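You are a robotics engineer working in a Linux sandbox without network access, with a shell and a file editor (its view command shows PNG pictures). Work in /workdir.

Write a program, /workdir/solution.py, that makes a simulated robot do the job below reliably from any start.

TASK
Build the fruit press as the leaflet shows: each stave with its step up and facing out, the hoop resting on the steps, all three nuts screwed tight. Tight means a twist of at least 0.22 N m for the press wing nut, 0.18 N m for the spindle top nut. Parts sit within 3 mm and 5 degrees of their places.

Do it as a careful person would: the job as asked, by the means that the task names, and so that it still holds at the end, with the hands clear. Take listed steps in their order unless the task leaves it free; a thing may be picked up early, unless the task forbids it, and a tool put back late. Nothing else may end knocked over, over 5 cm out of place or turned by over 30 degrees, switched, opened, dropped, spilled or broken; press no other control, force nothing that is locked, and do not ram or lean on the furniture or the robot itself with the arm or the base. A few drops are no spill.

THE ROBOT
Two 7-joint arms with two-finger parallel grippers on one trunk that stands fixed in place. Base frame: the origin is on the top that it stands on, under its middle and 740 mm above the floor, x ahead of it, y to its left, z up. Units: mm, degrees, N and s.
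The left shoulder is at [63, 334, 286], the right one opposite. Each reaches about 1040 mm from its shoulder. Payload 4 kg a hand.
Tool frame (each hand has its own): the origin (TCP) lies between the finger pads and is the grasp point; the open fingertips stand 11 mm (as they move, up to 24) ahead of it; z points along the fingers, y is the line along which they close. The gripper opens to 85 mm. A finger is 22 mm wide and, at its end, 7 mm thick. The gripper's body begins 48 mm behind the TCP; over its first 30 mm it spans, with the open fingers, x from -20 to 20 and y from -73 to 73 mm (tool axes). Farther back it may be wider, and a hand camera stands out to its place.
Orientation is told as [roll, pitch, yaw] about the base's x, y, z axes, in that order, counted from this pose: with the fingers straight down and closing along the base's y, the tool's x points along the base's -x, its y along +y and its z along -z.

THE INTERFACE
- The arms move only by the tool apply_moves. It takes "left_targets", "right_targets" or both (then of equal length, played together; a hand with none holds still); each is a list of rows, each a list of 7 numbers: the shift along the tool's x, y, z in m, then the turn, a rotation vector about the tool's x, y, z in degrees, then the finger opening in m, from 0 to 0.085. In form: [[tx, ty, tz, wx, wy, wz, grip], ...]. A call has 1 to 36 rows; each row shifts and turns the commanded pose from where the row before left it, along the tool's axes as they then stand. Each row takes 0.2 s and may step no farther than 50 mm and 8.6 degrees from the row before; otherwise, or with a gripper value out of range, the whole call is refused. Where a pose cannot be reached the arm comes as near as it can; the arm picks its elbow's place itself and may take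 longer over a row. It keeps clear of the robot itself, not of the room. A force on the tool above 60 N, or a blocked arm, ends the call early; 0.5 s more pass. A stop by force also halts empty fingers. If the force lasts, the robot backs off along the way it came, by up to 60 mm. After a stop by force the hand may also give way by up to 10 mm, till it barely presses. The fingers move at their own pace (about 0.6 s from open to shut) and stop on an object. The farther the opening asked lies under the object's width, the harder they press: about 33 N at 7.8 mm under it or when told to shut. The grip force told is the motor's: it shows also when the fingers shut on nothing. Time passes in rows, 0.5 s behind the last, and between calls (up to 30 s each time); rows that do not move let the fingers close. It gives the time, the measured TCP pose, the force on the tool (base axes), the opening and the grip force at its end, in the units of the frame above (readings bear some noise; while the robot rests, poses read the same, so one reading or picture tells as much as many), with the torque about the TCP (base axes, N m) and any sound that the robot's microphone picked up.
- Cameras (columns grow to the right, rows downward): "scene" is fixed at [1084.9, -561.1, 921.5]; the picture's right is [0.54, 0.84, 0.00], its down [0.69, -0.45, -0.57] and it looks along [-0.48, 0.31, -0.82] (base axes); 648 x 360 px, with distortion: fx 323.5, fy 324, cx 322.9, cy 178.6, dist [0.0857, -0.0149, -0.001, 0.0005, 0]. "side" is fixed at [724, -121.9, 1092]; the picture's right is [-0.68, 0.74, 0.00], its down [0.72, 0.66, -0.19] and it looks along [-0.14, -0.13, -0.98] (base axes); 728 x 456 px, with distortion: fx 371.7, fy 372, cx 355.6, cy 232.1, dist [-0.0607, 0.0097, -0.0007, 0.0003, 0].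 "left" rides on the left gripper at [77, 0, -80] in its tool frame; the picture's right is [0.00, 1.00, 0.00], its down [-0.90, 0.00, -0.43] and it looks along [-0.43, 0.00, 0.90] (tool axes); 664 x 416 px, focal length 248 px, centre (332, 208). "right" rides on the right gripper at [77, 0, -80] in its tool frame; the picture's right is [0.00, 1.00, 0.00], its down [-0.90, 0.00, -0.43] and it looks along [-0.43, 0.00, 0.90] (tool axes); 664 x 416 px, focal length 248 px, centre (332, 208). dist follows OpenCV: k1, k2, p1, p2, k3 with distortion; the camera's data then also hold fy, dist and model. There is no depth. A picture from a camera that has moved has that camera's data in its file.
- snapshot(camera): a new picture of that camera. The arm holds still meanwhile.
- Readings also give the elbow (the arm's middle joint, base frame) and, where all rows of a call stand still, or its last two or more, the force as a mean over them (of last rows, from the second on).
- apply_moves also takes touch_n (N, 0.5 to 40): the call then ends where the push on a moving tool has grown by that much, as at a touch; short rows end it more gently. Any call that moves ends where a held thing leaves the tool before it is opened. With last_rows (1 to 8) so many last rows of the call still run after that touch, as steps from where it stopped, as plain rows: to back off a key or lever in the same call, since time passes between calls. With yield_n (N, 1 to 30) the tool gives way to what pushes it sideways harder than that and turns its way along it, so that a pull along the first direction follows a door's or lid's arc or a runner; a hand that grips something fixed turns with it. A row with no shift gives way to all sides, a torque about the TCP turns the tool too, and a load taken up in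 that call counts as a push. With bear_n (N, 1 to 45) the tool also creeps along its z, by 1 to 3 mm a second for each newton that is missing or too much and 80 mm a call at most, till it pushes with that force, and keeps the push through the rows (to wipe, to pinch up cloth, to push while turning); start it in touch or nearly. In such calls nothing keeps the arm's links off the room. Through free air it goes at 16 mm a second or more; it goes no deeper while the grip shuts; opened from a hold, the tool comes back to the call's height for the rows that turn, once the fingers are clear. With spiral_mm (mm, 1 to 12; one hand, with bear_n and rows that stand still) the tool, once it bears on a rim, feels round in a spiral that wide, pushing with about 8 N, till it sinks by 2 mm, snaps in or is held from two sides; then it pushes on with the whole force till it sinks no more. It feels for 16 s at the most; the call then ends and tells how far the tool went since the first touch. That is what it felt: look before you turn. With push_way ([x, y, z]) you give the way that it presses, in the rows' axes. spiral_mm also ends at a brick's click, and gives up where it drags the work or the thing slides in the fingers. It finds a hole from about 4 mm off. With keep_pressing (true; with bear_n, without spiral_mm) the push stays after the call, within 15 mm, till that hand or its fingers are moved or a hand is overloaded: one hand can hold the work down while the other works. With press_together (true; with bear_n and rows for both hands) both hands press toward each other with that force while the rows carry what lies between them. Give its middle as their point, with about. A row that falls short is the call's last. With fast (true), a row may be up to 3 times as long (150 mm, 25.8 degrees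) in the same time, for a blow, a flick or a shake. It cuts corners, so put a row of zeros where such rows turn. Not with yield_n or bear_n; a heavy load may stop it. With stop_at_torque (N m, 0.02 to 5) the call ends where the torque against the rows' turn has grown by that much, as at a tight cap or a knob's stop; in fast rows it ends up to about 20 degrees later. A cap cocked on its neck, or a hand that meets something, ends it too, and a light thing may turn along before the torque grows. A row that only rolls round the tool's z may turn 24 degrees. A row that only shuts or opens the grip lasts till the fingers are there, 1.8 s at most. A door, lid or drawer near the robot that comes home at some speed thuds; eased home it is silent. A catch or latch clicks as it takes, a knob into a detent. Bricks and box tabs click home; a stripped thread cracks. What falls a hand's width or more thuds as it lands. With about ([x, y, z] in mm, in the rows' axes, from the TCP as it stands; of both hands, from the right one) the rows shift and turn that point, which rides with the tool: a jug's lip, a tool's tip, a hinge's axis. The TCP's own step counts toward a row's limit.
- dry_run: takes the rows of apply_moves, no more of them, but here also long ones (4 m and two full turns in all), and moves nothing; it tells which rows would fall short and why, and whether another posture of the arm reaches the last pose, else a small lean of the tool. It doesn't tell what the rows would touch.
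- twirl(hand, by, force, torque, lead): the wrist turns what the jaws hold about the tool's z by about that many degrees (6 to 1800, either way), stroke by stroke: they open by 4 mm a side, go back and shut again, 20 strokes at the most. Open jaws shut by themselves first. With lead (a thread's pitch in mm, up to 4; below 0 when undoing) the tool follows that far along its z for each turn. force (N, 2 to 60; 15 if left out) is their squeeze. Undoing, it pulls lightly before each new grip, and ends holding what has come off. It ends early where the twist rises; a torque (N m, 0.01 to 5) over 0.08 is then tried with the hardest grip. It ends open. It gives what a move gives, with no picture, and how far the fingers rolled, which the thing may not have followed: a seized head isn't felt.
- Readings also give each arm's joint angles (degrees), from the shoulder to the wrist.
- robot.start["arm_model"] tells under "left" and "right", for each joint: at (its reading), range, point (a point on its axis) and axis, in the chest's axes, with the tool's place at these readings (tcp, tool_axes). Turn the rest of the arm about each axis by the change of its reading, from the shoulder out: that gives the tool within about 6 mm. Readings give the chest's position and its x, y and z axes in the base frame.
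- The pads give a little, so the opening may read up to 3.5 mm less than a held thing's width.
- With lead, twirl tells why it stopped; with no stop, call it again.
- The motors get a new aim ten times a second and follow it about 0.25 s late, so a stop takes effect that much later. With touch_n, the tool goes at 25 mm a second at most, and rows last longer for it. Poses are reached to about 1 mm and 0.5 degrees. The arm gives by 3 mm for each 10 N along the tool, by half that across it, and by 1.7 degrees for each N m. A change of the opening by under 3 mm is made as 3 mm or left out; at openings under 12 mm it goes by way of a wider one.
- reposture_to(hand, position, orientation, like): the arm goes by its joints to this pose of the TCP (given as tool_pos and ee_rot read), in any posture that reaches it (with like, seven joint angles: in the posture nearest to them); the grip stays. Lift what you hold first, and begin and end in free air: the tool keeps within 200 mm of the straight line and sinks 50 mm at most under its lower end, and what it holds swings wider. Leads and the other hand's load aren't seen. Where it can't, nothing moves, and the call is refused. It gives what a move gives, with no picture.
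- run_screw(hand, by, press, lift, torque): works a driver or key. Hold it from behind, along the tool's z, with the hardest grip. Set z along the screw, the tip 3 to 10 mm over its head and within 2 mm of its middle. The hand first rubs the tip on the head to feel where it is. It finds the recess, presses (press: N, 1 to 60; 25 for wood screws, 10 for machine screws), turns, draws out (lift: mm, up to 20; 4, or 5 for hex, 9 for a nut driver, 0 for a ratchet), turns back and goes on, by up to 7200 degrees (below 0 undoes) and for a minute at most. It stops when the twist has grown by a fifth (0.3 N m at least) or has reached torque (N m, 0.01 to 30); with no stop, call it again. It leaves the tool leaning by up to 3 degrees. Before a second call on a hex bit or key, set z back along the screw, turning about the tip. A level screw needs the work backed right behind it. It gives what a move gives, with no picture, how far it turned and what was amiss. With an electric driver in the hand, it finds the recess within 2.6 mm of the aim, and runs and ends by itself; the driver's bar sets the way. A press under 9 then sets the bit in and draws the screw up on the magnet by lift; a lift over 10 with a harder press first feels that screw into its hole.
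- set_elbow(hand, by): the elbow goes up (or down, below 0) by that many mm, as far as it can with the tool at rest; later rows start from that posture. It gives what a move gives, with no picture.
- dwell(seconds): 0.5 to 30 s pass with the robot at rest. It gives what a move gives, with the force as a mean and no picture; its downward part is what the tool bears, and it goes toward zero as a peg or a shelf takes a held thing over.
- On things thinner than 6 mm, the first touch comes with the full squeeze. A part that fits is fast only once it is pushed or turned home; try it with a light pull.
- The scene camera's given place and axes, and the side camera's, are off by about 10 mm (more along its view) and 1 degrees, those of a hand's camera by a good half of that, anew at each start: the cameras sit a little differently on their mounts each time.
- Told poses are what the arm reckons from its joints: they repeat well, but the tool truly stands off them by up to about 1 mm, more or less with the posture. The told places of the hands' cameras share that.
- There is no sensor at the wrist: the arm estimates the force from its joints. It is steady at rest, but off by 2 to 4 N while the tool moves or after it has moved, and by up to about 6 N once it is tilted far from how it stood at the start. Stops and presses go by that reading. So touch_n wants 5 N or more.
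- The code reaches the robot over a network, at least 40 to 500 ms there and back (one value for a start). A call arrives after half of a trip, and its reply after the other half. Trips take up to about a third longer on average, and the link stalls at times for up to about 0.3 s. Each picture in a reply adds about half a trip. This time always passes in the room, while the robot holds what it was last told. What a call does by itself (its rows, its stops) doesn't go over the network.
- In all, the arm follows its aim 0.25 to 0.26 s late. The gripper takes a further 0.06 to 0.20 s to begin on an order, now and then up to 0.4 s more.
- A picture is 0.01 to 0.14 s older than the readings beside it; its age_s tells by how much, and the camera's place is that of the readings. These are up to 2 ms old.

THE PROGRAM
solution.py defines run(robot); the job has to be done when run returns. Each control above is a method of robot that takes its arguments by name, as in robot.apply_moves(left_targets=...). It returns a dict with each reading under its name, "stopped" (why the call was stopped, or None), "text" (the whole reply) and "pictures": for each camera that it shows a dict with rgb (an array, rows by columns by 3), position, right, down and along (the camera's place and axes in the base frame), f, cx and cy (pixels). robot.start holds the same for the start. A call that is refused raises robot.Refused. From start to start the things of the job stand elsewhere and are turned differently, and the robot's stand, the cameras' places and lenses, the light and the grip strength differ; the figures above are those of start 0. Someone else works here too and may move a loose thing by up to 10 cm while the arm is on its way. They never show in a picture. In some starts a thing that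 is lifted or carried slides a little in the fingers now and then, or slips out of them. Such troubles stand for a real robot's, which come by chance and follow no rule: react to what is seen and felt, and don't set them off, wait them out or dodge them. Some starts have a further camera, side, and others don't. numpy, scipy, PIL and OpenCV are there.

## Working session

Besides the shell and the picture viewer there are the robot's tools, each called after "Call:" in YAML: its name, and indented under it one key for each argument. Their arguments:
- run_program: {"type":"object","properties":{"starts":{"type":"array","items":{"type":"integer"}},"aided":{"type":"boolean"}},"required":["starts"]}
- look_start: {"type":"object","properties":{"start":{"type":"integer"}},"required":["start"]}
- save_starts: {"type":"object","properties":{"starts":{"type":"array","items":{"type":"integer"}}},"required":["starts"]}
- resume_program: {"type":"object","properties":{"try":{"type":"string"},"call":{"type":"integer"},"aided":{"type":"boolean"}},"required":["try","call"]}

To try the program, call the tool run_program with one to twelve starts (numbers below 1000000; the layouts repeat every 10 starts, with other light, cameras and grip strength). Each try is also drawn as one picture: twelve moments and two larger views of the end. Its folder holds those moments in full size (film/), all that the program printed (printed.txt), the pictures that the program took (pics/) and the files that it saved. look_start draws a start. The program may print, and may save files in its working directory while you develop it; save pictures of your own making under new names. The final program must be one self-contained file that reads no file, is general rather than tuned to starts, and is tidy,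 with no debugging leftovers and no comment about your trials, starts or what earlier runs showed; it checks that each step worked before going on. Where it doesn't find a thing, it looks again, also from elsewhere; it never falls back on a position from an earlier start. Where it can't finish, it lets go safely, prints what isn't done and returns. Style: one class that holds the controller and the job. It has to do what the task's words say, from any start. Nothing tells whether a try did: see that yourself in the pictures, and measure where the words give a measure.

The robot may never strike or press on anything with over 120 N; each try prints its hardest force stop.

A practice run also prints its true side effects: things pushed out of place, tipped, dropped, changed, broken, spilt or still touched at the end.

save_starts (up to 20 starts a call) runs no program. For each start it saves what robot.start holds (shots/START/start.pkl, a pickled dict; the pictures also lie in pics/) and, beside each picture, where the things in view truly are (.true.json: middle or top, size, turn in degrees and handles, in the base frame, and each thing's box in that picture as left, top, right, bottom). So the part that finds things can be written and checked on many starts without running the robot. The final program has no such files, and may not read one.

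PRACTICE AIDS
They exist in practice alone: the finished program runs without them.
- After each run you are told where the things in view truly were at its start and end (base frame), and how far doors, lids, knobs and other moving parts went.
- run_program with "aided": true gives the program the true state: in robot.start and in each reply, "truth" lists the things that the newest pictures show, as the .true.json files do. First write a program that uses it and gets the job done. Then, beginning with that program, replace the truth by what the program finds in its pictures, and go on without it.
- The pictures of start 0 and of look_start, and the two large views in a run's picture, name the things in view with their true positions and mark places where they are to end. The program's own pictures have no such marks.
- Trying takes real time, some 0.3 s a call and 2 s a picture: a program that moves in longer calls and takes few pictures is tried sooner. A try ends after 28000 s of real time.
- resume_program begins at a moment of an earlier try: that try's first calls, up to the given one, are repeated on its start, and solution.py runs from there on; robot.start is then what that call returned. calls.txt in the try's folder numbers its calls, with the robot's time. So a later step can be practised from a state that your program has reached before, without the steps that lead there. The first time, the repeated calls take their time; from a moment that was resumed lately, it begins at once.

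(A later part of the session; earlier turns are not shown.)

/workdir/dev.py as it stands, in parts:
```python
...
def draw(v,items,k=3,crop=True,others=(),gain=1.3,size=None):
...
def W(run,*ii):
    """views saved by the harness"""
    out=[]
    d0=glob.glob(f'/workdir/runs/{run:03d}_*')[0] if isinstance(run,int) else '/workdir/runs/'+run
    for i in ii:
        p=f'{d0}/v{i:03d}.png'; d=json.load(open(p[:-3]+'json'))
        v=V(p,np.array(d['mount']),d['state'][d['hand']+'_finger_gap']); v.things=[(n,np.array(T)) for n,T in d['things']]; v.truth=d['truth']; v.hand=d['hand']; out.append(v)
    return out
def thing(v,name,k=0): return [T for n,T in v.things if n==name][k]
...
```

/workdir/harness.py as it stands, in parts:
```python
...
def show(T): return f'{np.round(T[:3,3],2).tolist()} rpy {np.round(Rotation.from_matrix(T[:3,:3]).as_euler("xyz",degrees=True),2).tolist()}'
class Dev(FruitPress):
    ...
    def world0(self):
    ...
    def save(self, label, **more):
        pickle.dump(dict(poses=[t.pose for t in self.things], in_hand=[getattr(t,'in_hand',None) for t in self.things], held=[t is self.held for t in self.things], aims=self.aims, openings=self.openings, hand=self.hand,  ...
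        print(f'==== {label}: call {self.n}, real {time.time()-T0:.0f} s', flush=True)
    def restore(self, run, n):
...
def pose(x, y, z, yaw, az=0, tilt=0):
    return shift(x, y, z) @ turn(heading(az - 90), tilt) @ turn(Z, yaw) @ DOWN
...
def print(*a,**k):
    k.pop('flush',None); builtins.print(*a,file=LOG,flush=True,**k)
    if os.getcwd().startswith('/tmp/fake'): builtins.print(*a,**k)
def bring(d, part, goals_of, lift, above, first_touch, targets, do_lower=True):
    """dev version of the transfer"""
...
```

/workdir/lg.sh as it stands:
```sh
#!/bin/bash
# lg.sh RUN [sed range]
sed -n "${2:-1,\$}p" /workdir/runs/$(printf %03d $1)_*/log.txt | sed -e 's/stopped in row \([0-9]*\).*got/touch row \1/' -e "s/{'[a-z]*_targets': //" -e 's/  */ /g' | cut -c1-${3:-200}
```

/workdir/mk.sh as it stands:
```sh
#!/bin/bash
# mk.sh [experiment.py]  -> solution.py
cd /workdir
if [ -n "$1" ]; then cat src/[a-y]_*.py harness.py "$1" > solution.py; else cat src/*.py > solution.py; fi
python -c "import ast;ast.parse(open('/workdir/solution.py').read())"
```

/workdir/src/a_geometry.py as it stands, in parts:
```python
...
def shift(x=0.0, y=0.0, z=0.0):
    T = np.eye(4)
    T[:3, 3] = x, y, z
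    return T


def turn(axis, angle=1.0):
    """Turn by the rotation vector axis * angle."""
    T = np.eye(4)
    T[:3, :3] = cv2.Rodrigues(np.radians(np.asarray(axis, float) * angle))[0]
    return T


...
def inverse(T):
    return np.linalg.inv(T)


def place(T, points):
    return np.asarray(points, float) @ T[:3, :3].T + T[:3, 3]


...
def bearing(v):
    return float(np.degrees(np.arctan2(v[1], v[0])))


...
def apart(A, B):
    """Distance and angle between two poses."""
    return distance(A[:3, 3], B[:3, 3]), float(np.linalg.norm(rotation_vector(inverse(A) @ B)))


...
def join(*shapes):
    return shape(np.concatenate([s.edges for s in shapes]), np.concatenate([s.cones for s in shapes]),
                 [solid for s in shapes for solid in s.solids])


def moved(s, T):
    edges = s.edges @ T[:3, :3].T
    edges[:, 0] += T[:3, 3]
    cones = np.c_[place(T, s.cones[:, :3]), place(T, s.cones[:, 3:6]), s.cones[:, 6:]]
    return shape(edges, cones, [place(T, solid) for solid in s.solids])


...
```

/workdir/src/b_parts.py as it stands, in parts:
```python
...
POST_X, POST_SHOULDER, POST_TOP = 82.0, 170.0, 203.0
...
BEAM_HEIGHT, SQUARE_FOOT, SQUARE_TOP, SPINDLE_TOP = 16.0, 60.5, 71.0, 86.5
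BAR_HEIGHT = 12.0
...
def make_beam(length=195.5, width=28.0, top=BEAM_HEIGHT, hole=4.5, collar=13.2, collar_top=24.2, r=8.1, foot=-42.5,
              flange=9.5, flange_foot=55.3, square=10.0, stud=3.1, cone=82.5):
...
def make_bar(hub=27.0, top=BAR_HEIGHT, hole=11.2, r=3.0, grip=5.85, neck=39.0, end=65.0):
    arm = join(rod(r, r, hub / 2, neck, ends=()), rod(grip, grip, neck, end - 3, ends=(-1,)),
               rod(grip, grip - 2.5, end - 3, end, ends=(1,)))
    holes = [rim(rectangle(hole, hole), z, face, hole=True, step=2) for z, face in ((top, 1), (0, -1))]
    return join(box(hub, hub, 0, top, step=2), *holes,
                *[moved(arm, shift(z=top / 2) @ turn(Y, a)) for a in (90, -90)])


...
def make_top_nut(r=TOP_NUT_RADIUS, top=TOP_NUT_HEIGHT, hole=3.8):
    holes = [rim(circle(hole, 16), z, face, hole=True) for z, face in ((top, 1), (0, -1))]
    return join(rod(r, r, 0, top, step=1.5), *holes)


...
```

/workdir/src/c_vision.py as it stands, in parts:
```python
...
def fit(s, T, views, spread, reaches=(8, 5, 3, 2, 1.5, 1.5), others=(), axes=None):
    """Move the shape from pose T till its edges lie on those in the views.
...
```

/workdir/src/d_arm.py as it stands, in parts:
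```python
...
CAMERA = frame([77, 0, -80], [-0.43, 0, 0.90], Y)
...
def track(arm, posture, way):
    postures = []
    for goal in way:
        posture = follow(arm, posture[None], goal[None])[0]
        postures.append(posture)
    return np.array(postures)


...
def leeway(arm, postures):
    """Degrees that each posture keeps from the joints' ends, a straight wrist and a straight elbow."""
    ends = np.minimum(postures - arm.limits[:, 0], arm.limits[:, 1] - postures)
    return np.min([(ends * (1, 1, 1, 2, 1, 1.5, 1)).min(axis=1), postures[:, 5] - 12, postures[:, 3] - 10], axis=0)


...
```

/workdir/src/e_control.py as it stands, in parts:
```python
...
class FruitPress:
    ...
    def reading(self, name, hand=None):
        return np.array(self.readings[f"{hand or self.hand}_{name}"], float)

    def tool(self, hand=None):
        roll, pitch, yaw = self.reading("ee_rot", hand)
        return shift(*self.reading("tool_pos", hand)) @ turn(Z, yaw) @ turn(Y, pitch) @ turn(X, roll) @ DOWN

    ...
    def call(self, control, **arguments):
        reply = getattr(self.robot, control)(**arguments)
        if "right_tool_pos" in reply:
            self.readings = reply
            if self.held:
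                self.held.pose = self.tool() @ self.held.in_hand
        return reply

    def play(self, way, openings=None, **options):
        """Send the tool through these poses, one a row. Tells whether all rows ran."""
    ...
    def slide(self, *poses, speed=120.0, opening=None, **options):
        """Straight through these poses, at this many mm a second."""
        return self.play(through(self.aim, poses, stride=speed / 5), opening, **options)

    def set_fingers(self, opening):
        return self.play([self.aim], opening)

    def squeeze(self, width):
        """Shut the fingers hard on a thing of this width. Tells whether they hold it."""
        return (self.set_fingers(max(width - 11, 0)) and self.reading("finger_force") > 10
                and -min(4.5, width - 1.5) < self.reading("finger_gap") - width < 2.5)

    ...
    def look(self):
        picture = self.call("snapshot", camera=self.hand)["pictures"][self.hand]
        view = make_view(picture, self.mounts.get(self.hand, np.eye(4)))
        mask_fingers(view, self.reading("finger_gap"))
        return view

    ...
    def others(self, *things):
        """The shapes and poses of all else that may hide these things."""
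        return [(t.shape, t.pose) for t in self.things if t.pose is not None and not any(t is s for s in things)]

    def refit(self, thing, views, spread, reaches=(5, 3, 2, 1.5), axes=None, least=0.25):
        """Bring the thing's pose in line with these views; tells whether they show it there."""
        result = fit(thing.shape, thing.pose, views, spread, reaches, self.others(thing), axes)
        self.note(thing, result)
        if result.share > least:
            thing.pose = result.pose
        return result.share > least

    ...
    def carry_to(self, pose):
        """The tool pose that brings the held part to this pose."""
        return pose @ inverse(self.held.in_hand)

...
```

View /workdir/v/a.png

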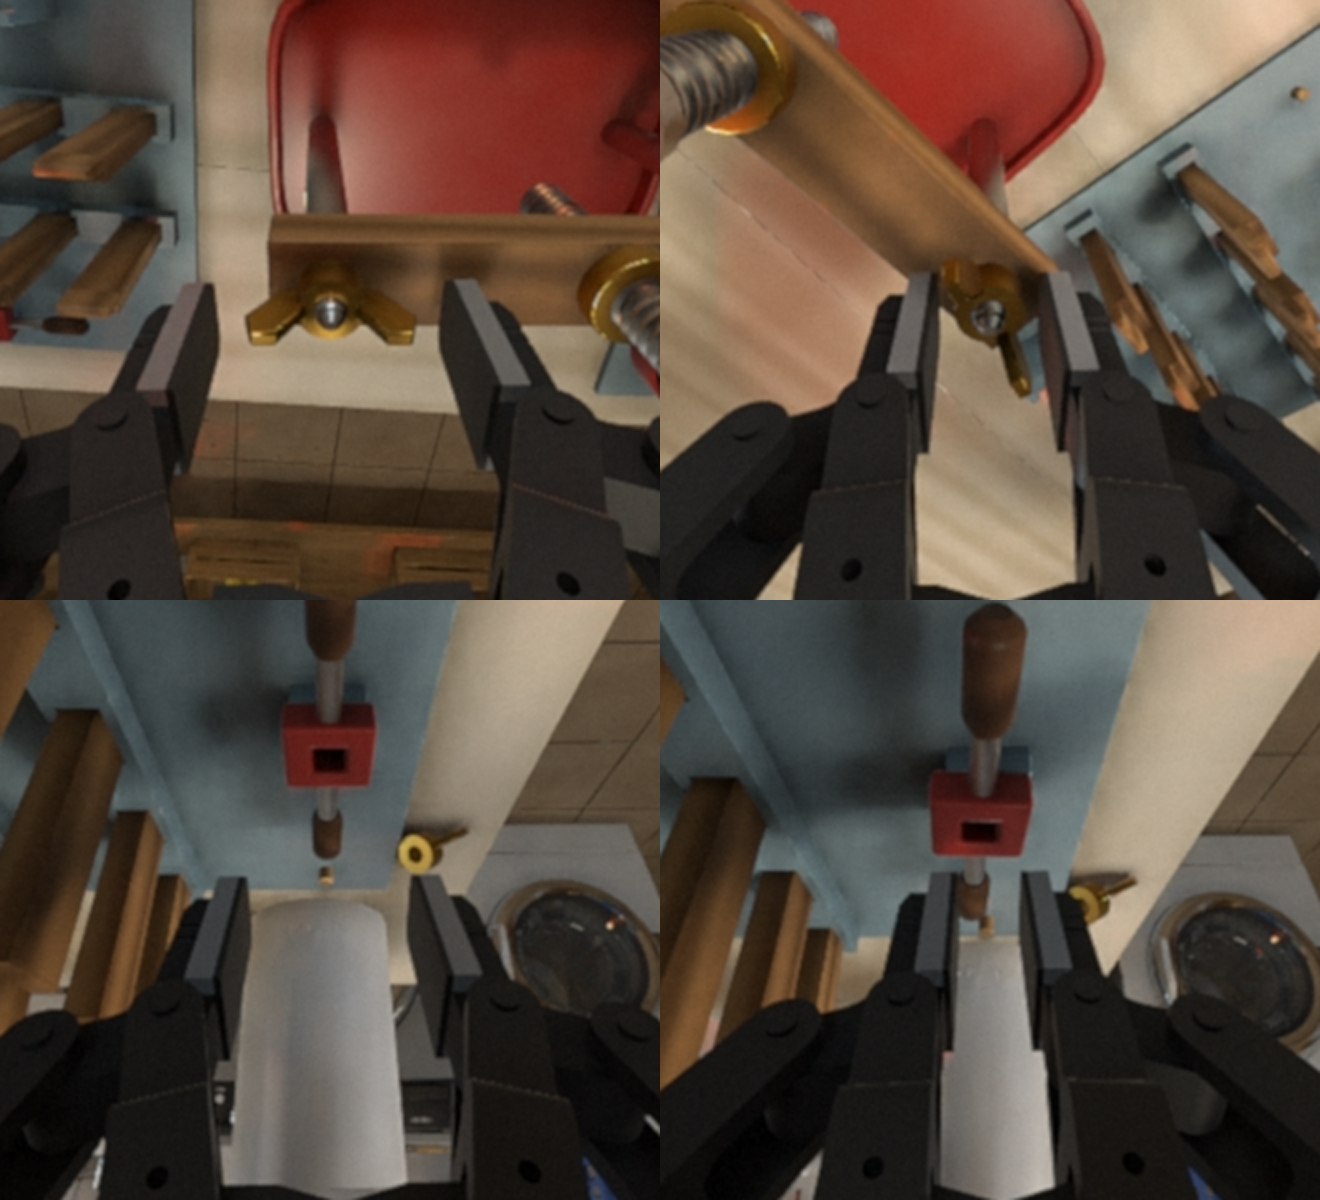

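```bash
cd /workdir
cat > exp/e10.py <<'E'
def run(robot):
    d=Dev(robot); d.world0(); d.restore(12,31)
    d.beam.pose=d.base.pose@shift(z=POST_SHOULDER)
    top=lambda z:[d.beam.pose@shift(z=z)]
    take0=d.take
    def take(part,grip,lift):
        for i in range(3):
            P=part.pose
            ok=take0(part,grip,lift); d.call('dwell',seconds=.5)
            if ok and d.reading('finger_force')>10: return True
            print('LOST'); d.held=None; part.pose=P; d.set_fingers(grip.opening); d.refit(part,[d.look()],(4,4,1,3,3,6),(8,5,3,2,1.5))
    d.take=take
    r=bring(d,d.bar,lambda:top(SQUARE_FOOT),45,32,26,[d.beam])
    if not r: return
    nut=d.top_nut
    r=bring(d,nut,lambda:top(SQUARE_FOOT+BAR_HEIGHT),45,24,14,[d.bar],False)
    if not r: return
    goal,grip=r
    d.slide(d.carry_to(shift(z=17)@goal)); d.slide(d.carry_to(goal),touch_n=6,speed=20); print('NUT AT',show(inverse(goal)@nut.pose)); d.save('touch')
    d.held=None
    def height():
        v=d.look(); r=max([fit(nut.shape,goal@shift(z=z),[v],(.5,.5,2,1,1,0),(3,2,1.5),d.others(nut)) for z in (0,3,6)],key=lambda r:r.share); print('   HEIGHT',round(r.share,2),show(inverse(goal)@r.pose))
    def rolled(T,a,step): return [T@turn(Z,b) for b in np.linspace(0,a,int(np.ceil(abs(a)/step))+1)[1:]]
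    start=d.aim
    if leeway(d.arms[d.hand],track(d.arms[d.hand],d.reading('joint angles'),rolled(d.aim,180,10))).min()<2:
        d.set_fingers(grip.opening); d.play(rolled(d.aim,-180,23)); d.squeeze(27); start=d.aim
    for i in range(20):
        ok=d.play(rolled(d.aim,180,15),stop_at_torque=.3)
        if not ok: break
        start=shift(z=-.625)@start; T=shift(z=-.625)@d.aim
        way=[d.aim,T,*rolled(T,-180,23)]
        if i%3==2:
            d.play(way,grip.opening); height(); d.squeeze(27)
        else: d.play([*way,way[-1]],[grip.opening]*len(way)+[16])
    d.call('dwell',seconds=1); d.set_fingers(grip.opening); height(); d.save('tight')
    for t in (.3,):
        d.call('twirl',hand=d.hand,by=90,force=30,lead=1.25,torque=t); d.aims[d.hand]=d.tool(); d.openings[d.hand]=float(d.reading('finger_gap')); height()
    d.slide(shift(z=40)@d.aim); d.look()
E
./mk.sh exp/e10.py && timeout 300 python fake.py 0 | tail -5 | cut -c1-200
```

```text
#130 t183.4 twirl r {'by': 90, 'force': 30, 'lead': 1.25, 'torque': 0.3} at [ 557.  -175.2  258. ] [   0.     0.  -175.2] err [-0.  0.  0.] F [0. 0. 0.] T [0.0, 0.0, 0.0] gap 41.0 0.0 J [ 34  32  30  
#131 snap v018
   HEIGHT 0.0 [0.0, 0.0, 0.0] rpy [0.0, 0.0, -0.0]
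#132 t184.5 apply r [2] at [ 557.  -175.2  298. ] [  -0.     0.  -175.2] err [-0. -0. -0.] F [0. 0. 0.] T [0.0, 0.0, 0.0] gap 41.0 0.0 J [ 34  31  31  69 -15  84  -1]
#133 snap v019
```

Call:
resume_program:
  try: "012_start0"
  call: 31
  aided: true

```text
start 0: the program ran to its end; ended at 367 s after 106 calls; force stops 0; side effects: none; picture: runs/016_start0/film.png
truly, at the start (base frame, mm): fruit press base middle [559.0, -186.0, 102.0], turned 5.0 degrees; slotted foot ring middle [828.0, -163.0, 17.0], turned 3.0 degrees; oak press stave middle [161.0, -260.0, 59.0], turned 0.0 degrees; oak press stave middle [213.0, -260.0, 59.0], turned 0.0 degrees; oak press stave middle [265.0, -260.0, 59.0], turned 0.0 degrees; oak press stave middle [317.0, -260.0, 59.0], turned 0.0 degrees; oak press stave middle [369.0, -260.0, 59.0], turned 0.0 degrees; oak press stave middle [161.0, -190.0, 59.0], turned 0.0 degrees; oak press stave middle [213.0, -190.0, 59.0], turned 0.0 degrees; oak press stave middle [265.0, -190.0, 59.0], turned 0.0 degrees; oak press stave middle [317.0, -190.0, 59.0], turned 0.0 degrees; oak press stave middle [369.0, -190.0, 59.0], turned 0.0 degrees; press basket hoop middle [776.0, -316.0, 21.0], turned 3.0 degrees; pressing plunger middle [931.0, -268.0, 54.0], turned 3.0 degrees; press beam with spindle middle [265.0, -118.0, 75.0], turned 0.0 degrees; press turning bar middle [265.0, -335.0, 24.0], turned 0.0 degrees
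truly, at the end (base frame, mm): fruit press base middle [559.0, -186.0, 102.0], turned 5.0 degrees; slotted foot ring middle [828.0, -163.0, 17.0], turned 3.0 degrees; oak press stave middle [161.0, -260.0, 59.0], turned 0.0 degrees; oak press stave middle [213.0, -260.0, 59.0], turned 0.0 degrees; oak press stave middle [265.0, -260.0, 59.0], turned 0.0 degrees; oak press stave middle [317.0, -260.0, 59.0], turned 0.0 degrees; oak press stave middle [369.0, -260.0, 59.0], turned 0.0 degrees; oak press stave middle [161.0, -190.0, 59.0], turned 0.0 degrees; oak press stave middle [213.0, -190.0, 59.0], turned 0.0 degrees; oak press stave middle [265.0, -190.0, 59.0], turned 0.0 degrees; oak press stave middle [317.0, -190.0, 59.0], turned 0.0 degrees; oak press stave middle [369.0, -190.0, 59.0], turned 0.0 degrees; press basket hoop middle [776.0, -316.0, 21.0], turned 3.0 degrees; pressing plunger middle [931.0, -268.0, 54.0], turned 3.0 degrees; press beam with spindle middle [558.0, -175.0, 192.0], turned -175.0 degrees; press turning bar middle [559.0, -175.0, 236.0], turned -175.0 degrees
```

```bash
cd /workdir && ./lg.sh 16 '1,$' 170 | sed -e 's/ J \[.*//' 
```

```text
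PLAN bar right final True score 1.7 grip [-9.98, 0.0, 23.29] rpy [0.0, -30.0, 0.0] tool [274.98, -335.0, 41.29] rpy [0.0, -30.0, 180.0] -> [547.04, -176.08, 253.79] rpy [
#32 t75.9 apply r [15] at [ 274.5 -334.8 95.7] [ -0.1 -30.3 -180. ] err [-0.5 0.2 -0.6] F [-1.8 -2.8 3.3] T [0.37, -0.59, -0.19] gap 41.6 0.1
#33 snap v000
 fit bar share 0.53 n 213 moved [-0.65, 0.15, 0.01] [0.18, -0.21, 0.02] -> [264.35, -334.85, 18.01] rpy [-0.18, 0.21, -179.98]
#34 t77.9 apply r [1] at [ 274.1 -335. 71.6] [ -0.1 -30.1 -180. ] err [-0.2 -0.1 0.3] F [-1.7 -2.3 3.6] T [0.34, -0.62, -0.1] gap 41.6 0.0
#35 t80.0 apply r 2, 'touch_n': 10} at [ 274. -334.4 41. ] [ -0.1 -30.1 -180. ] err [-0.3 0.5 -0.3] F [-1.7 -2.2 4.2] T [0.23, -0.75, -0.13] gap 41.6 0.0
#36 t81.5 apply r [1] at [ 274.1 -334.3 41.2] [ -0.1 -30. -180. ] err [-0.2 0.6 -0.1] F [-1.8 -1.8 4.5] T [0.24, -0.78, -0.12] gap 28.1 33.2
#37 t82.8 apply r [2] at [ 274.4 -334.8 71.9] [ -0.1 -30. -180. ] err [0.1 0.1 0.6] F [-2.3 -1.9 0.3] T [0.19, -0.55, -0.18] gap 28.1 32.4
#38 t84.2 dwell r [0.5] at [ 274.3 -334.7 71.5] [ -0.1 -30. -180. ] err [0. 0.2 0.2] F [-2.3 -2. 0.4] T [0.2, -0.57, -0.2] gap 28.1 32.9
#39 snap v001
 fit bar share 0.41 n 157 moved [-0.24, 0.58, 0.27] [0.52, 0.3, 0.14] -> [264.31, -334.08, 48.58] rpy [-0.61, -0.09, -179.91]
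==== taken: call 39, real 14 s
#40 t92.3 apply r [32] at [ 547.4 -175.2 297.9] [ 0.6 -30. 4.4] err [ 0.4 0.5 -0.5] F [ 0.3 0.4 -3.1] T [0.02, -0.15, 0.0] gap 28.1 33.5
#41 t93.4 apply r [1] at [ 547.6 -175.2 284.8] [ 0.7 -29.9 4.4] err [ 0.6 0.5 -0.6] F [ 0.8 1.3 -2.5] T [-0.02, 0.0, 0.17] gap 28.1 32.6
#42 snap v002
 fit beam share 0.66 n 161 moved [0.31, -0.86, 0.0] [0.0, 0.0, -0.11] -> [557.3, -176.11, 170.0] rpy [0.0, 0.0, 4.68]
 fit bar share 0.37 n 157 moved [0.5, -0.83, 0.3] [-0.49, 0.01, -0.16] -> [558.05, -175.54, 262.16] rpy [-0.4, 0.06, 4.72]
==== above: call 42, real 29 s
#43 t95.3 apply r [1] at [ 547.5 -176.3 281.2] [ 1.1 -30.2 4.1] err [ 0.7 -0.4 -0.9] F [ 1.4 2.1 -2.5] T [-0.12, 0.0, 0.1] gap 28.1 33.1
#44 t97.7 apply r 3, 'touch_n': 12.0} at [ 547.4 -176.3 253. ] [ 1. -30.4 4.1] err [ 0.6 -0.4 1.9] F [-0.2 1.4 1. ] T [-0.29, -0.1, 0.01] gap 28.1 32.6
 LOWERED True [0.69, -0.49, -0.05] rpy [-0.15, -0.45, -0.11]
#45 t99.6 apply r [1] at [ 547.4 -176.3 252.9] [ 1. -30.4 4.2] err [ 0.6 -0.4 1.8] F [ 0.2 2.3 -2.2] T [-0.25, -0.1, 0.01] gap 41.6 0.1
#46 t100.9 apply r [2] at [ 547. -175.9 296.3] [ 1.4 -30. 4. ] err [0.2 0. 0.2] F [ 0.8 1.2 -3.1] T [-0.21, -0.02, -0.06] gap 41.6 0.0
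#47 snap v003
 fit bar share 0.50 n 202 moved [0.14, 0.1, -0.37] [0.0, 0.3, -0.0] -> [557.44, -176.01, 230.13] rpy [0.03, 0.3, 4.68]
[([557.0, -175.0, 236.0], -175.0, 0)]
==== done bar: call 47, real 39 s
PLAN top nut right final False score -11.5 grip [-9.4, 0.0, 29.09] rpy [0.0, 40.0, 180.0] tool [960.1, -357.0, 37.09] rpy [0.0, 40.0, 180.0] -> [444.19, 38.71, 29.09] rpy
#48 t109.5 apply r [30] at [ 960.5 -357.8 91.7] [ 0.2 40. -179.8] err [ 0.4 -0.8 -0.4] F [ 0.6 0. -2.9] T [0.03, -0.23, 0.17] gap 41.6 0.1
#49 snap v004
 fit top nut share 0.57 n 72 moved [-2.23, 0.51, 0.02] [-0.02, -0.06, 0.0] -> [967.27, -356.49, 8.02] rpy [-0.02, -0.06, 0.0]
#50 t112.0 apply r [1] at [ 957.7 -357.3 64.7] [ 0.2 39.9 -179.7] err [-0.1 -0.8 -2.4] F [ 1.6 1.6 -2.6] T [-0.08, -0.16, 0.02] gap 41.6 0.1
#51 t114.8 apply r 2, 'touch_n': 10} at [ 957.9 -357.1 36.2] [ 0.2 39.9 -179.8] err [ 0.1 -0.6 -0.9] F [ 1.2 0.4 -1.9] T [0.0, -0.18, -0.02] gap 41.6 0.1
#52 t116.3 apply r [1] at [ 958. -357.2 36.3] [ 0.2 39.9 -179.8] err [ 0.2 -0.7 -0.8] F [ 1.3 0.7 -1.8] T [-0.03, -0.16, -0.05] gap 28.1 32.6
#53 t117.8 apply r [2] at [ 957.8 -356.9 66. ] [ 0.2 39.9 -179.8] err [-0. -0.4 -1.1] F [ 1.1 -0.7 -3.8] T [0.17, -0.24, 0.0] gap 28.1 32.5
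#54 t119.2 dwell r [0.5] at [ 957.7 -356.9 66.5] [ 0.2 39.9 -179.8] err [-0.1 -0.4 -0.6] F [ 1.1 -0.4 -3.5] T [0.12, -0.25, -0.04] gap 28.1 32.8
#55 snap v005
 fit top nut share 0.52 n 56 moved [0.6, 0.12, 0.4] [0.08, -0.62, 0.05] -> [967.57, -356.84, 38.62] rpy [-0.08, -0.68, 0.12]
==== taken: call 55, real 56 s
#56 t121.9 apply r [3] at [ 940.8 -357. 149.4] [ 0.1 39.8 -179.8] err [-0.8 -1. -0.6] F [ 1.5 0.6 -1.5] T [-0.04, 0.01, 0.1] gap 28.1 32.4
#57 t128.7 apply r [29] at [445.4 39. 56. ] [ -0.1 39.1 -40.2] err [ 1.1 0.3 -2. ] F [-1.4 -0.5 3.3] T [-0.17, -0.54, -0.13] gap 28.1 32.5
#58 snap v006
 fit top nut share 0.65 n 55 moved [0.12, -0.64, -0.1] [-0.44, -0.12, 0.17] -> [438.17, 44.35, 27.88] rpy [0.42, 0.49, 140.09]
#59 t131.9 apply r 2, 'touch_n': 6} at [445.1 39.3 28.7] [ 0.3 39.6 -39.9] err [0.8 0.2 3.7] F [-2.6 -0.1 4.6] T [-0.25, -0.81, -0.12] gap 28.1 32.7
 >> ["touch row 2"]
 SET [437.77, 44.92, 0.66] rpy [0.11, -0.01, 140.13]
#60 t133.4 apply r [1] at [445.1 39.3 28.6] [ 0.3 39.6 -39.9] err [ 0.8 0.3 -0.2] F [-2.5 0. 4.1] T [-0.24, -0.83, -0.13] gap 40.8 0.1
#61 t134.8 apply r [2] at [445. 39.1 58.9] [ 0.4 39.6 -39.9] err [0.7 0.1 0.1] F [-2.5 -0.2 2.2] T [-0.11, -0.73, -0.31] gap 40.8 0.0
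#62 snap v007
 fit top nut share 0.69 n 72 moved [0.92, -0.01, 0.04] [0.16, 0.13, -0.0] -> [437.91, 44.74, 0.04] rpy [-0.04, -0.2, 140.0]
==== staged: call 62, real 74 s
PLAN top nut right final True score 2.6 grip [0.0, 0.0, 27.97] rpy [0.0, 0.0, 0.0] tool [437.97, 44.66, 28.01] rpy [-0.03, 0.2, -60.0] -> [557.3, -176.11, 270.47] rpy [0.
#63 t143.3 apply r [6] at [438.9 44.5 83.2] [ -0.1 0.4 -60.1] err [ 0.9 -0.2 0.2] F [-0.1 0.8 0.1] T [0.0, 0.06, 0.13] gap 40.8 0.1
#64 snap v008
 fit top nut share 0.71 n 106 moved [1.32, -1.56, -0.0] [-0.01, 0.01, 0.0] -> [439.23, 43.18, 0.04] rpy [-0.05, 0.19, -60.0]
#65 t145.1 apply r [1] at [440.2 42.9 58. ] [ -0.2 0.4 -60. ] err [ 0.9 -0.2 -0. ] F [-0.7 0.4 0.5] T [-0.02, -0.05, 0.11] gap 40.8 0.0
#66 t147.2 apply r 2, 'touch_n': 10} at [440. 42.9 27.9] [ -0.2 0.4 -60. ] err [ 0.7 -0.2 -0.1] F [-1.3 0.2 1.5] T [0.02, -0.11, 0.11] gap 40.8 0.2
#67 t148.5 apply r [1] at [439.6 43.1 27.9] [ -0.1 0.1 -60. ] err [ 0.3 -0. -0.1] F [-1.2 0.5 0.6] T [0.01, -0.09, -0.03] gap 25.9 29.7
#68 t149.8 apply r [2] at [440.1 42.8 58.7] [ 0. 0.1 -60. ] err [ 0.8 -0.3 0.7] F [-1.4 0.7 -1.4] T [-0.15, -0.29, -0.05] gap 25.9 29.9
#69 t151.3 dwell r [0.5] at [439.7 42.8 57.9] [ -0.1 0.1 -60. ] err [ 0.4 -0.3 -0.1] F [-1.1 0.4 -1.1] T [-0.1, -0.25, -0.02] gap 25.9 30.3
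#70 snap v009
 fit top nut share 0.58 n 69 moved [0.72, -1.62, 0.07] [-0.7, -0.25, 0.0] -> [440.25, 41.38, 30.11] rpy [-0.23, -0.53, -60.0]
==== taken: call 70, real 94 s
#71 t157.5 apply r [23] at [ 558.9 -176.3 314.5] [ 0.3 0.7 -175.2] err [ 0.3 -0.2 -0.8] F [0.3 0.2 0.1] T [-0.15, 0.04, 0.01] gap 25.9 30.6
#72 t158.7 apply r [1] at [ 558.9 -176. 294.7] [ 0.3 0.8 -175.1] err [0.3 0.1 0.4] F [0.5 0.1 0.3] T [-0.08, 0.1, 0.16] gap 25.9 29.9
#73 snap v010
 fit bar share 0.49 n 154 moved [-1.19, 1.32, 0.01] [-0.0, 0.0, -0.11] -> [556.26, -174.69, 230.13] rpy [0.02, 0.3, 4.57]
 fit top nut share 0.48 n 69 moved [0.23, -0.0, -0.0] [0.1, -0.59, 0.01] -> [557.96, -176.06, 266.89] rpy [0.12, 0.77, -175.1]
==== above: call 73, real 104 s
#74 t160.5 apply r [1] at [ 559.1 -175.8 287.3] [ 0.2 -0.1 -175.6] err [0.5 0.3 0. ] F [0.1 0.2 0.1] T [-0.14, -0.02, 0.15] gap 25.9 30.3
#75 t162.1 apply r 5, 'touch_n': 6} at [ 558.6 -175.8 284.5] [ 0.2 -0.1 -175.6] err [-0. 0.3 14.2] F [0. 0.3 0.4] T [-0.15, 0.05, 0.12] gap 25.9 30.3
 >> ["touch row 4"]
NUT AT [0.06, -0.28, 14.2] rpy [0.02, -0.13, -0.28]
==== touch: call 75, real 108 s
#76 t163.7 apply r [1] at [ 558.7 -175.8 284.5] [ 0.2 -0.1 -175.6] err [0.1 0.3 0.1] F [0.1 0.2 0. ] T [-0.12, 0.03, 0.13] gap 41.3 0.1
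 >> ['heard: thud']
#77 t167.4 apply r [8] at [ 559.3 -176.7 284.8] [-0.1 -0.3 4.6] err [ 0.7 -0.6 0.4] F [-1.3 -0.6 0.2] T [0.16, -0.39, 0.07] gap 41.3 0.1
#78 t169.0 apply r [1] at [ 559.2 -176.2 284.5] [-0.2 -0.2 4.4] err [ 0.6 -0.1 0.1] F [-1.3 -0.8 0.5] T [0.22, -0.4, 0.09] gap 15.9 0.0
#79 t172.5 apply r 12, 'stop_at_torque': 0.3} at [ 559.2 -175.6 284.6] [ 0.4 -0.1 -175.5] err [0.6 0.5 0.2] F [-0.4 -0.4 0.5] T [0.0, -0.07, 0.08] gap 15.9 0.1
#80 t177.6 apply r [11] at [ 559. -176.4 284. ] [0.1 0. 4.7] err [ 0.4 -0.3 0.2] F [ 0.3 0.2 -0.2] T [0.08, -0.03, 0.09] gap 15.9 0.1
#81 t181.0 apply r 12, 'stop_at_torque': 0.3} at [ 559.2 -175.5 283.9] [ 0.2 0. -175.5] err [0.6 0.6 0.1] F [ 0.3 -1.1 0.2] T [0.22, -0.02, -0.01] gap 15.9 0.0
#82 t185.9 apply r [11] at [ 559.7 -176. 283.4] [-0.1 -0.2 4.8] err [1.1 0.1 0.3] F [-0.6 -0.6 0.3] T [0.3, -0.29, 0.03] gap 15.9 0.1
#83 t189.3 apply r 12, 'stop_at_torque': 0.3} at [ 559.3 -175.4 283. ] [ 0.1 -0.1 -175.6] err [ 0.7 0.7 -0.1] F [-1.3 -0.8 -0.3] T [0.23, -0.4, 0.11] gap 15.9 0.0
#84 t194.1 apply r [10] at [ 558.3 -175.7 283.5] [-0.2 -0.1 4.5] err [-0.3 0.4 1. ] F [ 0.8 -0.3 -0.8] T [0.05, -0.16, 0.08] gap 41.3 0.0
#85 snap v011
 HEIGHT 0.18 [-0.1, 0.07, 0.81] rpy [-0.2, -0.14, 0.0]
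#86 t196.4 apply r [1] at [ 558.3 -175.7 283.4] [-0.2 -0.1 4.4] err [-0.3 0.4 0.9] F [ 1.1 -0.6 -0.8] T [0.1, -0.12, 0.08] gap 15.9 0.1
#87 t200.5 apply r 12, 'stop_at_torque': 0.3} at [ 559.2 -176.3 283. ] [ 0.1 0. -175.3] err [ 0.6 -0.2 0.5] F [-0.3 0.5 0.8] T [-0.17, -0.13, 0.03] gap 15.9 0.1
#88 t205.8 apply r [11] at [ 559.1 -176.5 282.2] [0. 0. 4.8] err [ 0.5 -0.4 0.3] F [-1. -0.9 0.1] T [0.12, -0.23, 0.09] gap 15.9 0.0
#89 t209.2 apply r 12, 'stop_at_torque': 0.3} at [ 559. -176. 282.6] [ 0.3 0. -175.5] err [0.4 0.1 0.7] F [-0.4 -0.6 -0.1] T [0.14, -0.23, -0.03] gap 15.9 0.0
#90 t214.0 apply r [11] at [ 559. -176.8 281.7] [-0.3 -0.2 4.8] err [ 0.4 -0.7 0.4] F [-0.4 -0.7 0.3] T [0.08, -0.03, 0.04] gap 15.9 0.0
#91 t217.5 apply r 12, 'stop_at_torque': 0.3} at [ 559.2 -176.1 281.9] [ 0.1 0. -175.4] err [ 0.6 -0. 0.6] F [-0.3 -0.5 0.3] T [0.02, -0.25, -0.1] gap 15.9 0.1
#92 t221.5 apply r [10] at [ 559.8 -177.7 282. ] [-0.3 -0.2 4.6] err [ 1.2 -1.6 1.4] F [ 0.1 0.5 -0.3] T [0.15, 0.04, 0.0] gap 41.3 0.1
#93 snap v012
 HEIGHT 0.18 [-0.04, 0.08, 0.27] rpy [-0.04, -0.04, 0.0]
#94 t223.5 apply r [1] at [ 559. -176.5 281. ] [-0.3 -0.2 4.7] err [ 0.4 -0.4 0.4] F [-0.2 -0.2 -0.2] T [0.24, -0.01, 0.0] gap 15.9 0.0
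#95 t227.4 apply r 12, 'stop_at_torque': 0.3} at [ 558.7 -176.1 280.8] [ 0.1 -0.1 -175.6] err [ 0.1 -0. 0.2] F [-1.2 0. 0.3] T [0.08, -0.3, 0.05] gap 15.9 0.1
#96 t232.4 apply r [11] at [ 559.4 -177.1 280.2] [-0.1 -0.3 4.7] err [ 0.8 -1. 0.2] F [0. 0.2 0.4] T [-0.02, -0.07, 0.01] gap 15.9 0.1
#97 t235.7 apply r 12, 'stop_at_torque': 0.3} at [ 559.3 -176.2 281. ] [ -0.1 0.2 -175.6] err [ 0.7 -0.1 1. ] F [-0.3 -1. 0.6] T [0.14, -0.12, 0.05] gap 15.9 0.0
#98 t240.5 apply r [11] at [ 559. -176.2 279.4] [ 0. -0.1 4.8] err [ 0.4 -0.1 0. ] F [-0.2 -0.2 0.7] T [0.12, -0.13, 0.15] gap 15.9 0.0
#99 t244.0 apply r 12, 'stop_at_torque': 0.3} at [ 558.9 -175.7 279.9] [ 0.1 0.1 -175.5] err [0.3 0.4 0.5] F [ 0.1 -0.2 0.7] T [0.0, 0.02, 0.11] gap 15.9 0.0
#100 t248.8 apply r [10] at [ 559. -175.5 280. ] [-0.1 0. 4.5] err [0.4 0.6 1.2] F [ 0. -1. 0.1] T [0.04, -0.01, -0.06] gap 41.3 0.0
#101 snap v013
 HEIGHT 0.19 [-0.05, -0.09, 0.67] rpy [0.11, -0.11, -0.0]
#102 t250.9 apply r [1] at [ 559.1 -175.6 279.9] [-0.1 0. 4.4] err [0.5 0.5 1.1] F [ 0. -0.9 0.3] T [0.03, -0.01, -0.08] gap 15.9 0.1
#103 t255.8 apply r 12, 'stop_at_torque': 0.3} at [ 558.7 -175.6 279. ] [ 0.1 0.1 -175.2] err [0.1 0.5 0.2] F [-0.2 0.4 0.1] T [0.0, -0.14, -0.2] gap 15.9 0.0
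#104 t260.6 apply r [11] at [ 558.7 -175.5 278.6] [-0.2 -0.1 4.5] err [0.1 0.6 0.5] F [-0.2 -1.3 0.8] T [0.16, -0.09, 0.07] gap 15.9 0.1
#105 t264.0 apply r 12, 'stop_at_torque': 0.3} at [ 558.5 -175.2 278.6] [ 0. 0.2 -175.5] err [-0.1 0.9 0.5] F [ 0.6 -0.3 1.5] T [0.1, -0.01, 0.04] gap 15.9 0.0
#106 t269.2 apply r [11] at [ 558.8 -176. 277.9] [-0.1 0.1 4.7] err [0.2 0.1 0.4] F [ 0.5 -1.6 0.3] T [0.25, -0.05, -0.01] gap 15.9 0.1
#107 t273.0 apply r 12, 'stop_at_torque': 0.3} at [ 558.3 -175.1 278.1] [ 0.1 0. -175.5] err [-0.3 1. 0.6] F [-0.5 -0.9 1.1] T [0.08, -0.06, 0.0] gap 15.9 0.0
#108 t277.1 apply r [10] at [ 559. -176.9 278.2] [-0.4 -0.1 4.5] err [ 0.4 -0.8 1.3] F [-1.6 -0.4 -0.1] T [0.01, -0.4, 0.1] gap 41.3 0.1
#109 snap v014
 HEIGHT 0.18 [-0.03, 0.03, 0.21] rpy [0.03, -0.09, -0.0]
#110 t279.2 apply r [1] at [ 558.9 -175.6 277.9] [-0.4 -0.2 4.6] err [0.3 0.5 1. ] F [-1.2 -0.9 -0.2] T [0.07, -0.36, 0.05] gap 15.9 0.1
#111 t283.3 apply r 12, 'stop_at_torque': 0.3} at [ 559. -175.9 277.7] [ 0.2 -0.2 -175.3] err [0.4 0.2 0.8] F [-0.3 -0.5 1.2] T [0.05, -0.1, -0.06] gap 15.9 0.0
#112 t288.3 apply r [11] at [ 559.5 -176.4 277.1] [-0.3 -0.3 4.7] err [ 0.9 -0.3 0.8] F [ 0.4 -0.2 1.4] T [0.02, 0.06, 0.03] gap 15.9 0.1
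#113 t292.0 apply r 12, 'stop_at_torque': 0.3} at [ 559.1 -176.6 277. ] [ 0.1 0.1 -175.6] err [ 0.5 -0.5 0.7] F [-0.3 -0.6 0.7] T [0.14, -0.05, 0.01] gap 15.9 0.0
#114 t296.8 apply r [11] at [ 559.1 -176.4 276.3] [-0.1 -0.3 4.8] err [ 0.5 -0.3 0.7] F [ 0.1 -1.9 0.8] T [0.25, -0.12, -0.04] gap 15.9 0.1
#115 t300.5 apply r 12, 'stop_at_torque': 0.3} at [ 559.2 -176.1 275.9] [ 0. 0.1 -175.3] err [ 0.6 -0. 0.3] F [-0.4 0.4 0.8] T [0.03, -0.13, 0.01] gap 15.9 0.0
#116 t305.2 apply r [10] at [ 558.3 -176.3 275.3] [-0.1 -0.2 4.6] err [-0.3 -0.2 0.3] F [ 0. -0.5 1.4] T [0.14, -0.14, 0.11] gap 41.3 0.1
#117 snap v015
 HEIGHT 0.16 [0.02, 0.1, -0.07] rpy [-0.04, -0.03, 0.0]
#118 t308.2 apply r [1] at [ 558.3 -176.4 275.3] [-0.1 -0.2 4.6] err [-0.3 -0.3 0.3] F [-0.1 -0.5 1.3] T [0.13, -0.16, 0.11] gap 15.9 0.1
#119 t311.6 apply r 12, 'stop_at_torque': 0.3} at [ 559.6 -175.3 275.8] [ -0.1 0.1 -175.7] err [1. 0.8 0.8] F [ 0.4 -1.3 0.2] T [0.12, 0.07, 0.09] gap 15.9 0.0
#120 t316.5 apply r [11] at [ 558.9 -176.2 274.8] [-0.3 -0.1 4.7] err [ 0.3 -0.1 0.4] F [ 0.2 -0.7 0.3] T [0.19, -0.02, 0.06] gap 15.9 0.1
#121 t319.9 apply r 12, 'stop_at_torque': 0.3} at [ 559.5 -175.6 274.9] [ 0.5 0.1 -175.6] err [0.9 0.5 0.5] F [-1.1 0.1 -0.1] T [0.04, -0.28, 0.02] gap 15.9 0.1
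#122 t324.6 apply r [11] at [ 559.3 -175.9 274.5] [-0.3 -0.2 4.7] err [0.7 0.2 0.7] F [ 0. -0.9 0.8] T [0.13, -0.02, 0.02] gap 15.9 0.1
#123 t327.9 apply r 12, 'stop_at_torque': 0.3} at [ 558.6 -174.9 274.4] [ 0.2 -0.2 -175.8] err [-0. 1.2 0.6] F [0.2 0.2 0.9] T [0.02, 0.02, -0.07] gap 15.9 0.1
#124 t331.7 apply r [10] at [ 559.4 -176.5 274.7] [-0.2 -0.3 4.7] err [ 0.8 -0.4 1.6] F [-1.2 1.1 0.6] T [-0.13, -0.19, -0.02] gap 41.3 0.0
#125 snap v016
 HEIGHT 0.2 [-0.02, 0.04, -0.35] rpy [-0.05, -0.16, 0.0]
#126 t333.9 apply r [1] at [ 559.2 -176.2 274.1] [-0.3 -0.1 4.5] err [ 0.6 -0.1 1. ] F [-0.8 0.5 0.5] T [-0.06, -0.2, 0.02] gap 15.9 0.1
#127 t337.2 apply r 12, 'stop_at_torque': 0.3} at [ 558.8 -175.7 274.4] [ -0.1 0. -175.5] err [0.2 0.4 1.3] F [ 0.1 -0.5 0.5] T [0.05, 0.01, -0.01] gap 15.9 0.1
#128 t341.8 apply r [11] at [ 558.9 -176.4 273.3] [0.1 0. 4.7] err [ 0.3 -0.3 0.8] F [ 0.1 -1.4 0. ] T [0.18, -0.08, -0.15] gap 15.9 0.0
#129 t347.1 apply r 12, 'stop_at_torque': 0.3} at [ 559.5 -175.3 273.4] [ 0. 0.1 -175.6] err [0.9 0.8 0.9] F [-0.1 -0.6 0. ] T [0.09, -0.09, -0.04] gap 15.9 0.1
#130 t352.1 apply r [11] at [ 558.9 -176. 272.6] [-0.1 -0.2 4.7] err [0.3 0.1 0.7] F [-1.7 0.4 0.6] T [0.03, -0.32, -0.09] gap 15.9 0.1
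#131 t354.0 dwell r [1] at [ 558.9 -176. 272.6] [-0.1 -0.2 4.7] err [0.3 0.1 0.7] F [-1.5 0.2 0.6] T [0.06, -0.28, -0.1] gap 15.9 0.0
#132 t355.3 apply r [1] at [ 558.9 -176. 272.6] [-0.1 -0.2 4.7] err [0.3 0.1 0.7] F [-1.7 0.4 0.7] T [0.05, -0.3, -0.11] gap 41.3 0.0
#133 snap v017
 HEIGHT 0.17 [0.01, 0.11, 0.06] rpy [-0.07, 0.06, -0.0]
==== tight: call 133, real 248 s
#134 t363.8 twirl r {'by': 90, 'force': 30, 'lead': 1.25, 'torque': 0.3} at [ 558.4 -176.3 272.8] [ 0. -0.2 -85.5] err [-0.2 -0.2 0.9] F [-1.2 0.3 0.8] T [0.02, -0.31, 0.
 >> ['fingers rolled: 90.0', 'strokes: 2']
#135 snap v018
 HEIGHT 0.37 [0.06, -0.03, -0.43] rpy [0.12, 0.07, 0.0]
#136 t365.8 apply r [2] at [ 558.7 -175.9 312.2] [ 0. -0.1 -85.5] err [ 0.3 0.4 -0.6] F [-0.1 -1.5 -0.6] T [0.31, 0.01, -0.05] gap 12.7 0.0
#137 snap v019
```

```bash
cd /workdir && python - <<'E'
from dev import *
v=W(16,10)[0]
beam=thing(v,'beam'); bar=thing(v,'bar'); nut=thing(v,'top nut')
tool=v.told@inverse(CAMERA)
top=join(make_beam(),moved(make_bar(),shift(z=SQUARE_FOOT)))
rn=fit(make_top_nut(),nut,[v],(1,1,.4,1,1,0),(5,3,2,1.5)); print(show(rn.pose),rn.share)
o=[(make_top_nut(),rn.pose)]
for s in (make_beam(),top):
    r=fit(s,beam,[v],(2,2,0,0,0,1),(5,3,2,1.5),o+([(make_bar(),bar)] if s is not top else [])); print(show(r.pose),r.share,r.count)
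a=draw(v,[(top,r.pose),(make_top_nut(),rn.pose)],4,crop=False,others=o,gain=1.5)[400:1300,880:1780]
b=draw(v,[(top,shift(5000)@r.pose)],4,crop=False,others=o,gain=1.8)[400:1300,880:1780]
cv2.imwrite('v/a.png',np.hstack([a,b])[:, :, :][::1,::1])
E
```

```text
[ 557.89 -176.1   266.85] rpy [   0.05    0.45 -175.1 ] 0.4770339920487273
[ 556.63 -175.06  170.  ] rpy [0.   0.   4.94] 0.6409592753385756 137
[ 556.46 -174.73  170.  ] rpy [0.   0.   4.61] 0.5469733647630444 294
```

View /workdir/v/a.png

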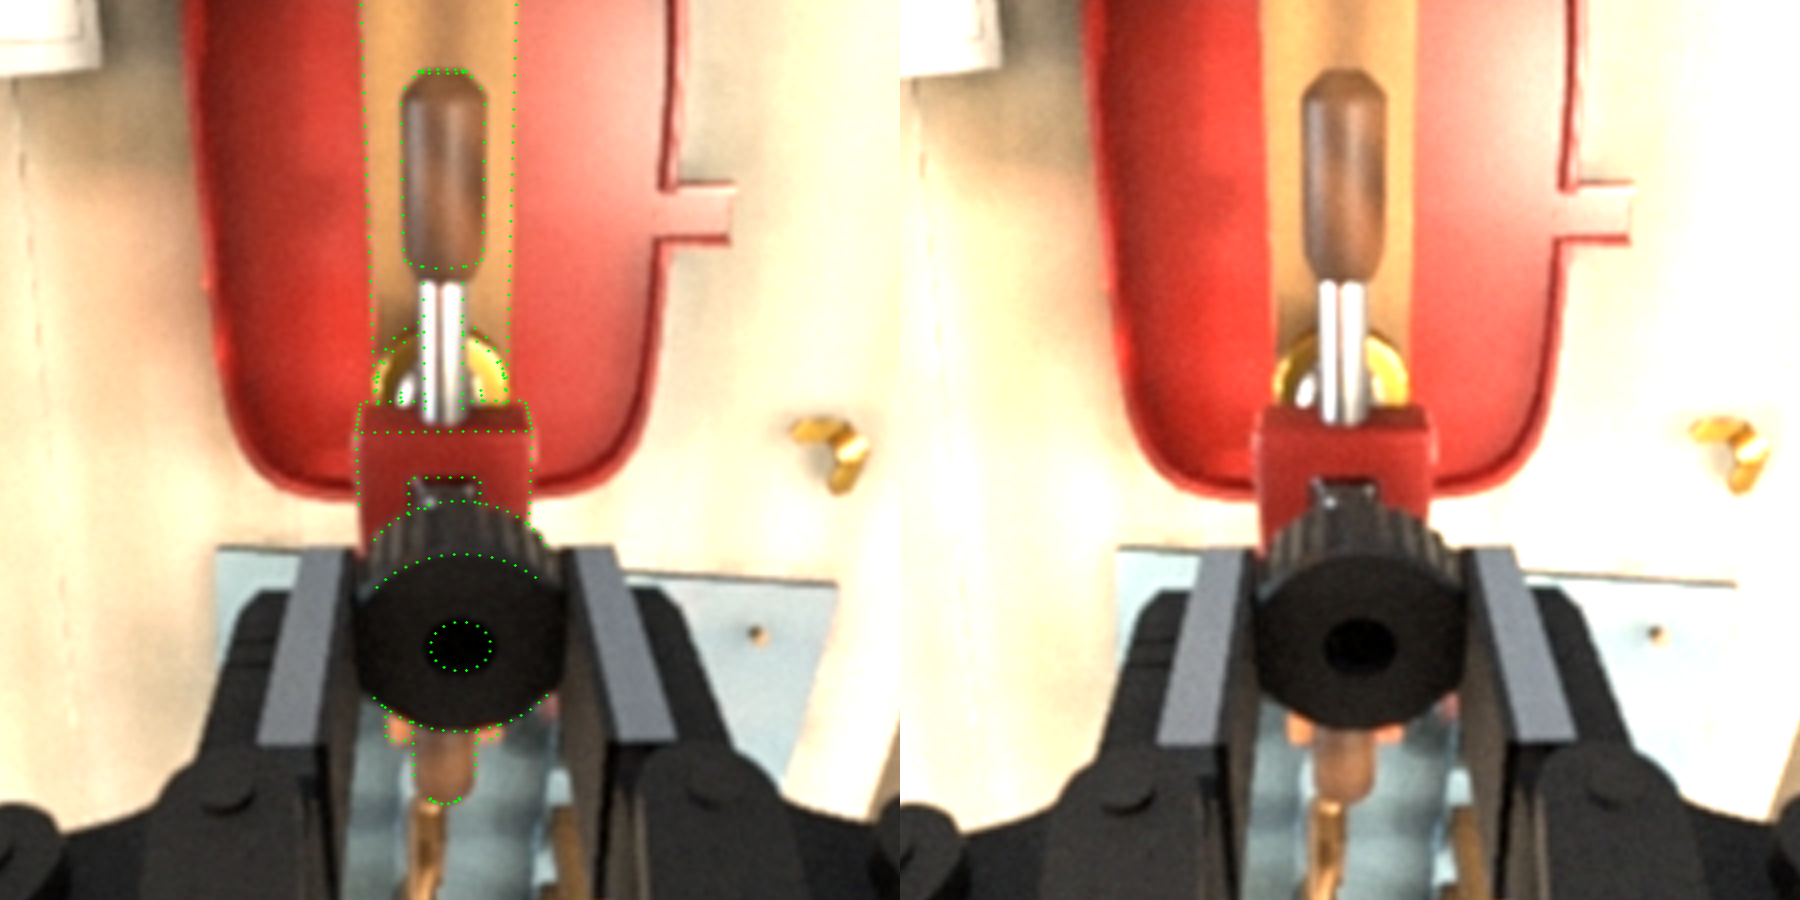

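```bash
cd /workdir && cat > exp/e11.py <<'E'
def run(robot):
    d=Dev(robot); d.world0(); m=d.restore(16,73); grip=m['grip']; nut=d.top_nut
    print('aim vs tool',apart(d.aim,d.tool()))
    if max(apart(d.aim,d.tool()))>1.2: d.aims[d.hand]=d.tool()
    nut.pose=d.tool()@nut.in_hand
    v=d.look(); d.refit(d.beam,[v],(2,2,0,0,0,1)); d.bar.pose=d.beam.pose@shift(z=SQUARE_FOOT)
    if d.refit(nut,[v],(1,.5,.4,1,2,1),axes=d.tool()): nut.in_hand=inverse(d.tool())@nut.pose
    goal=shift(*place(d.beam.pose,(0,0,SQUARE_FOOT+BAR_HEIGHT)))@turn(Z,bearing(nut.pose[:3,0]))
    d.slide(d.carry_to(shift(z=17)@goal)); d.slide(d.carry_to(goal),touch_n=6,speed=20); print('NUT AT',show(inverse(goal)@nut.pose)); d.save('touch')
    d.look()
    if (inverse(goal)@nut.pose)[2,3]>11: return
    d.held=None
    def height():
        v=d.look(); r=max([fit(nut.shape,goal@shift(z=z),[v],(.5,.5,2,1,1,0),(3,2,1.5),d.others(nut)) for z in (0,3,6)],key=lambda r:r.share); print('   HEIGHT',round(r.share,2),show(inverse(goal)@r.pose))
    def rolled(T,a,step): return [T@turn(Z,b) for b in np.linspace(0,a,int(np.ceil(abs(a)/step))+1)[1:]]
    if leeway(d.arms[d.hand],track(d.arms[d.hand],d.reading('joint angles'),rolled(d.aim,180,10))).min()<2:
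        print('no room')
    for i in range(16):
        ok=d.play(rolled(d.aim,180,15),stop_at_torque=.3)
        if not ok or d.reading('finger_force')<10: break
        T=shift(z=-.625)@d.aim
        way=[d.aim,T,*rolled(T,-180,23)]
        if i%3==0:
            d.play(way,grip.opening); height(); d.squeeze(27)
        else: d.play([*way,way[-1]],[grip.opening]*len(way)+[16])
    d.call('dwell',seconds=1); d.set_fingers(grip.opening); height(); d.save('tight')
    for t in (.3,):
        d.call('twirl',hand=d.hand,by=90,force=30,lead=1.25,torque=t); d.aims[d.hand]=d.tool(); d.openings[d.hand]=float(d.reading('finger_gap')); height()
    d.slide(shift(z=40)@d.aim); d.look()
E
./mk.sh exp/e11.py && timeout 300 python fake.py 0 | tail -3 | cut -c1-200
```

```text
   HEIGHT 0.0 [0.0, 0.0, 0.0] rpy [0.0, 0.0, 0.0]
#127 t104.8 apply r [2] at [ 558.6 -176.1  300.3] [   0.2    0.  -175.3] err [-0. -0. -0.] F [0. 0. 0.] T [0.0, 0.0, 0.0] gap 41.0 0.0 J [ 15  30  -5  67   3  83 -14]
#128 snap v010
```

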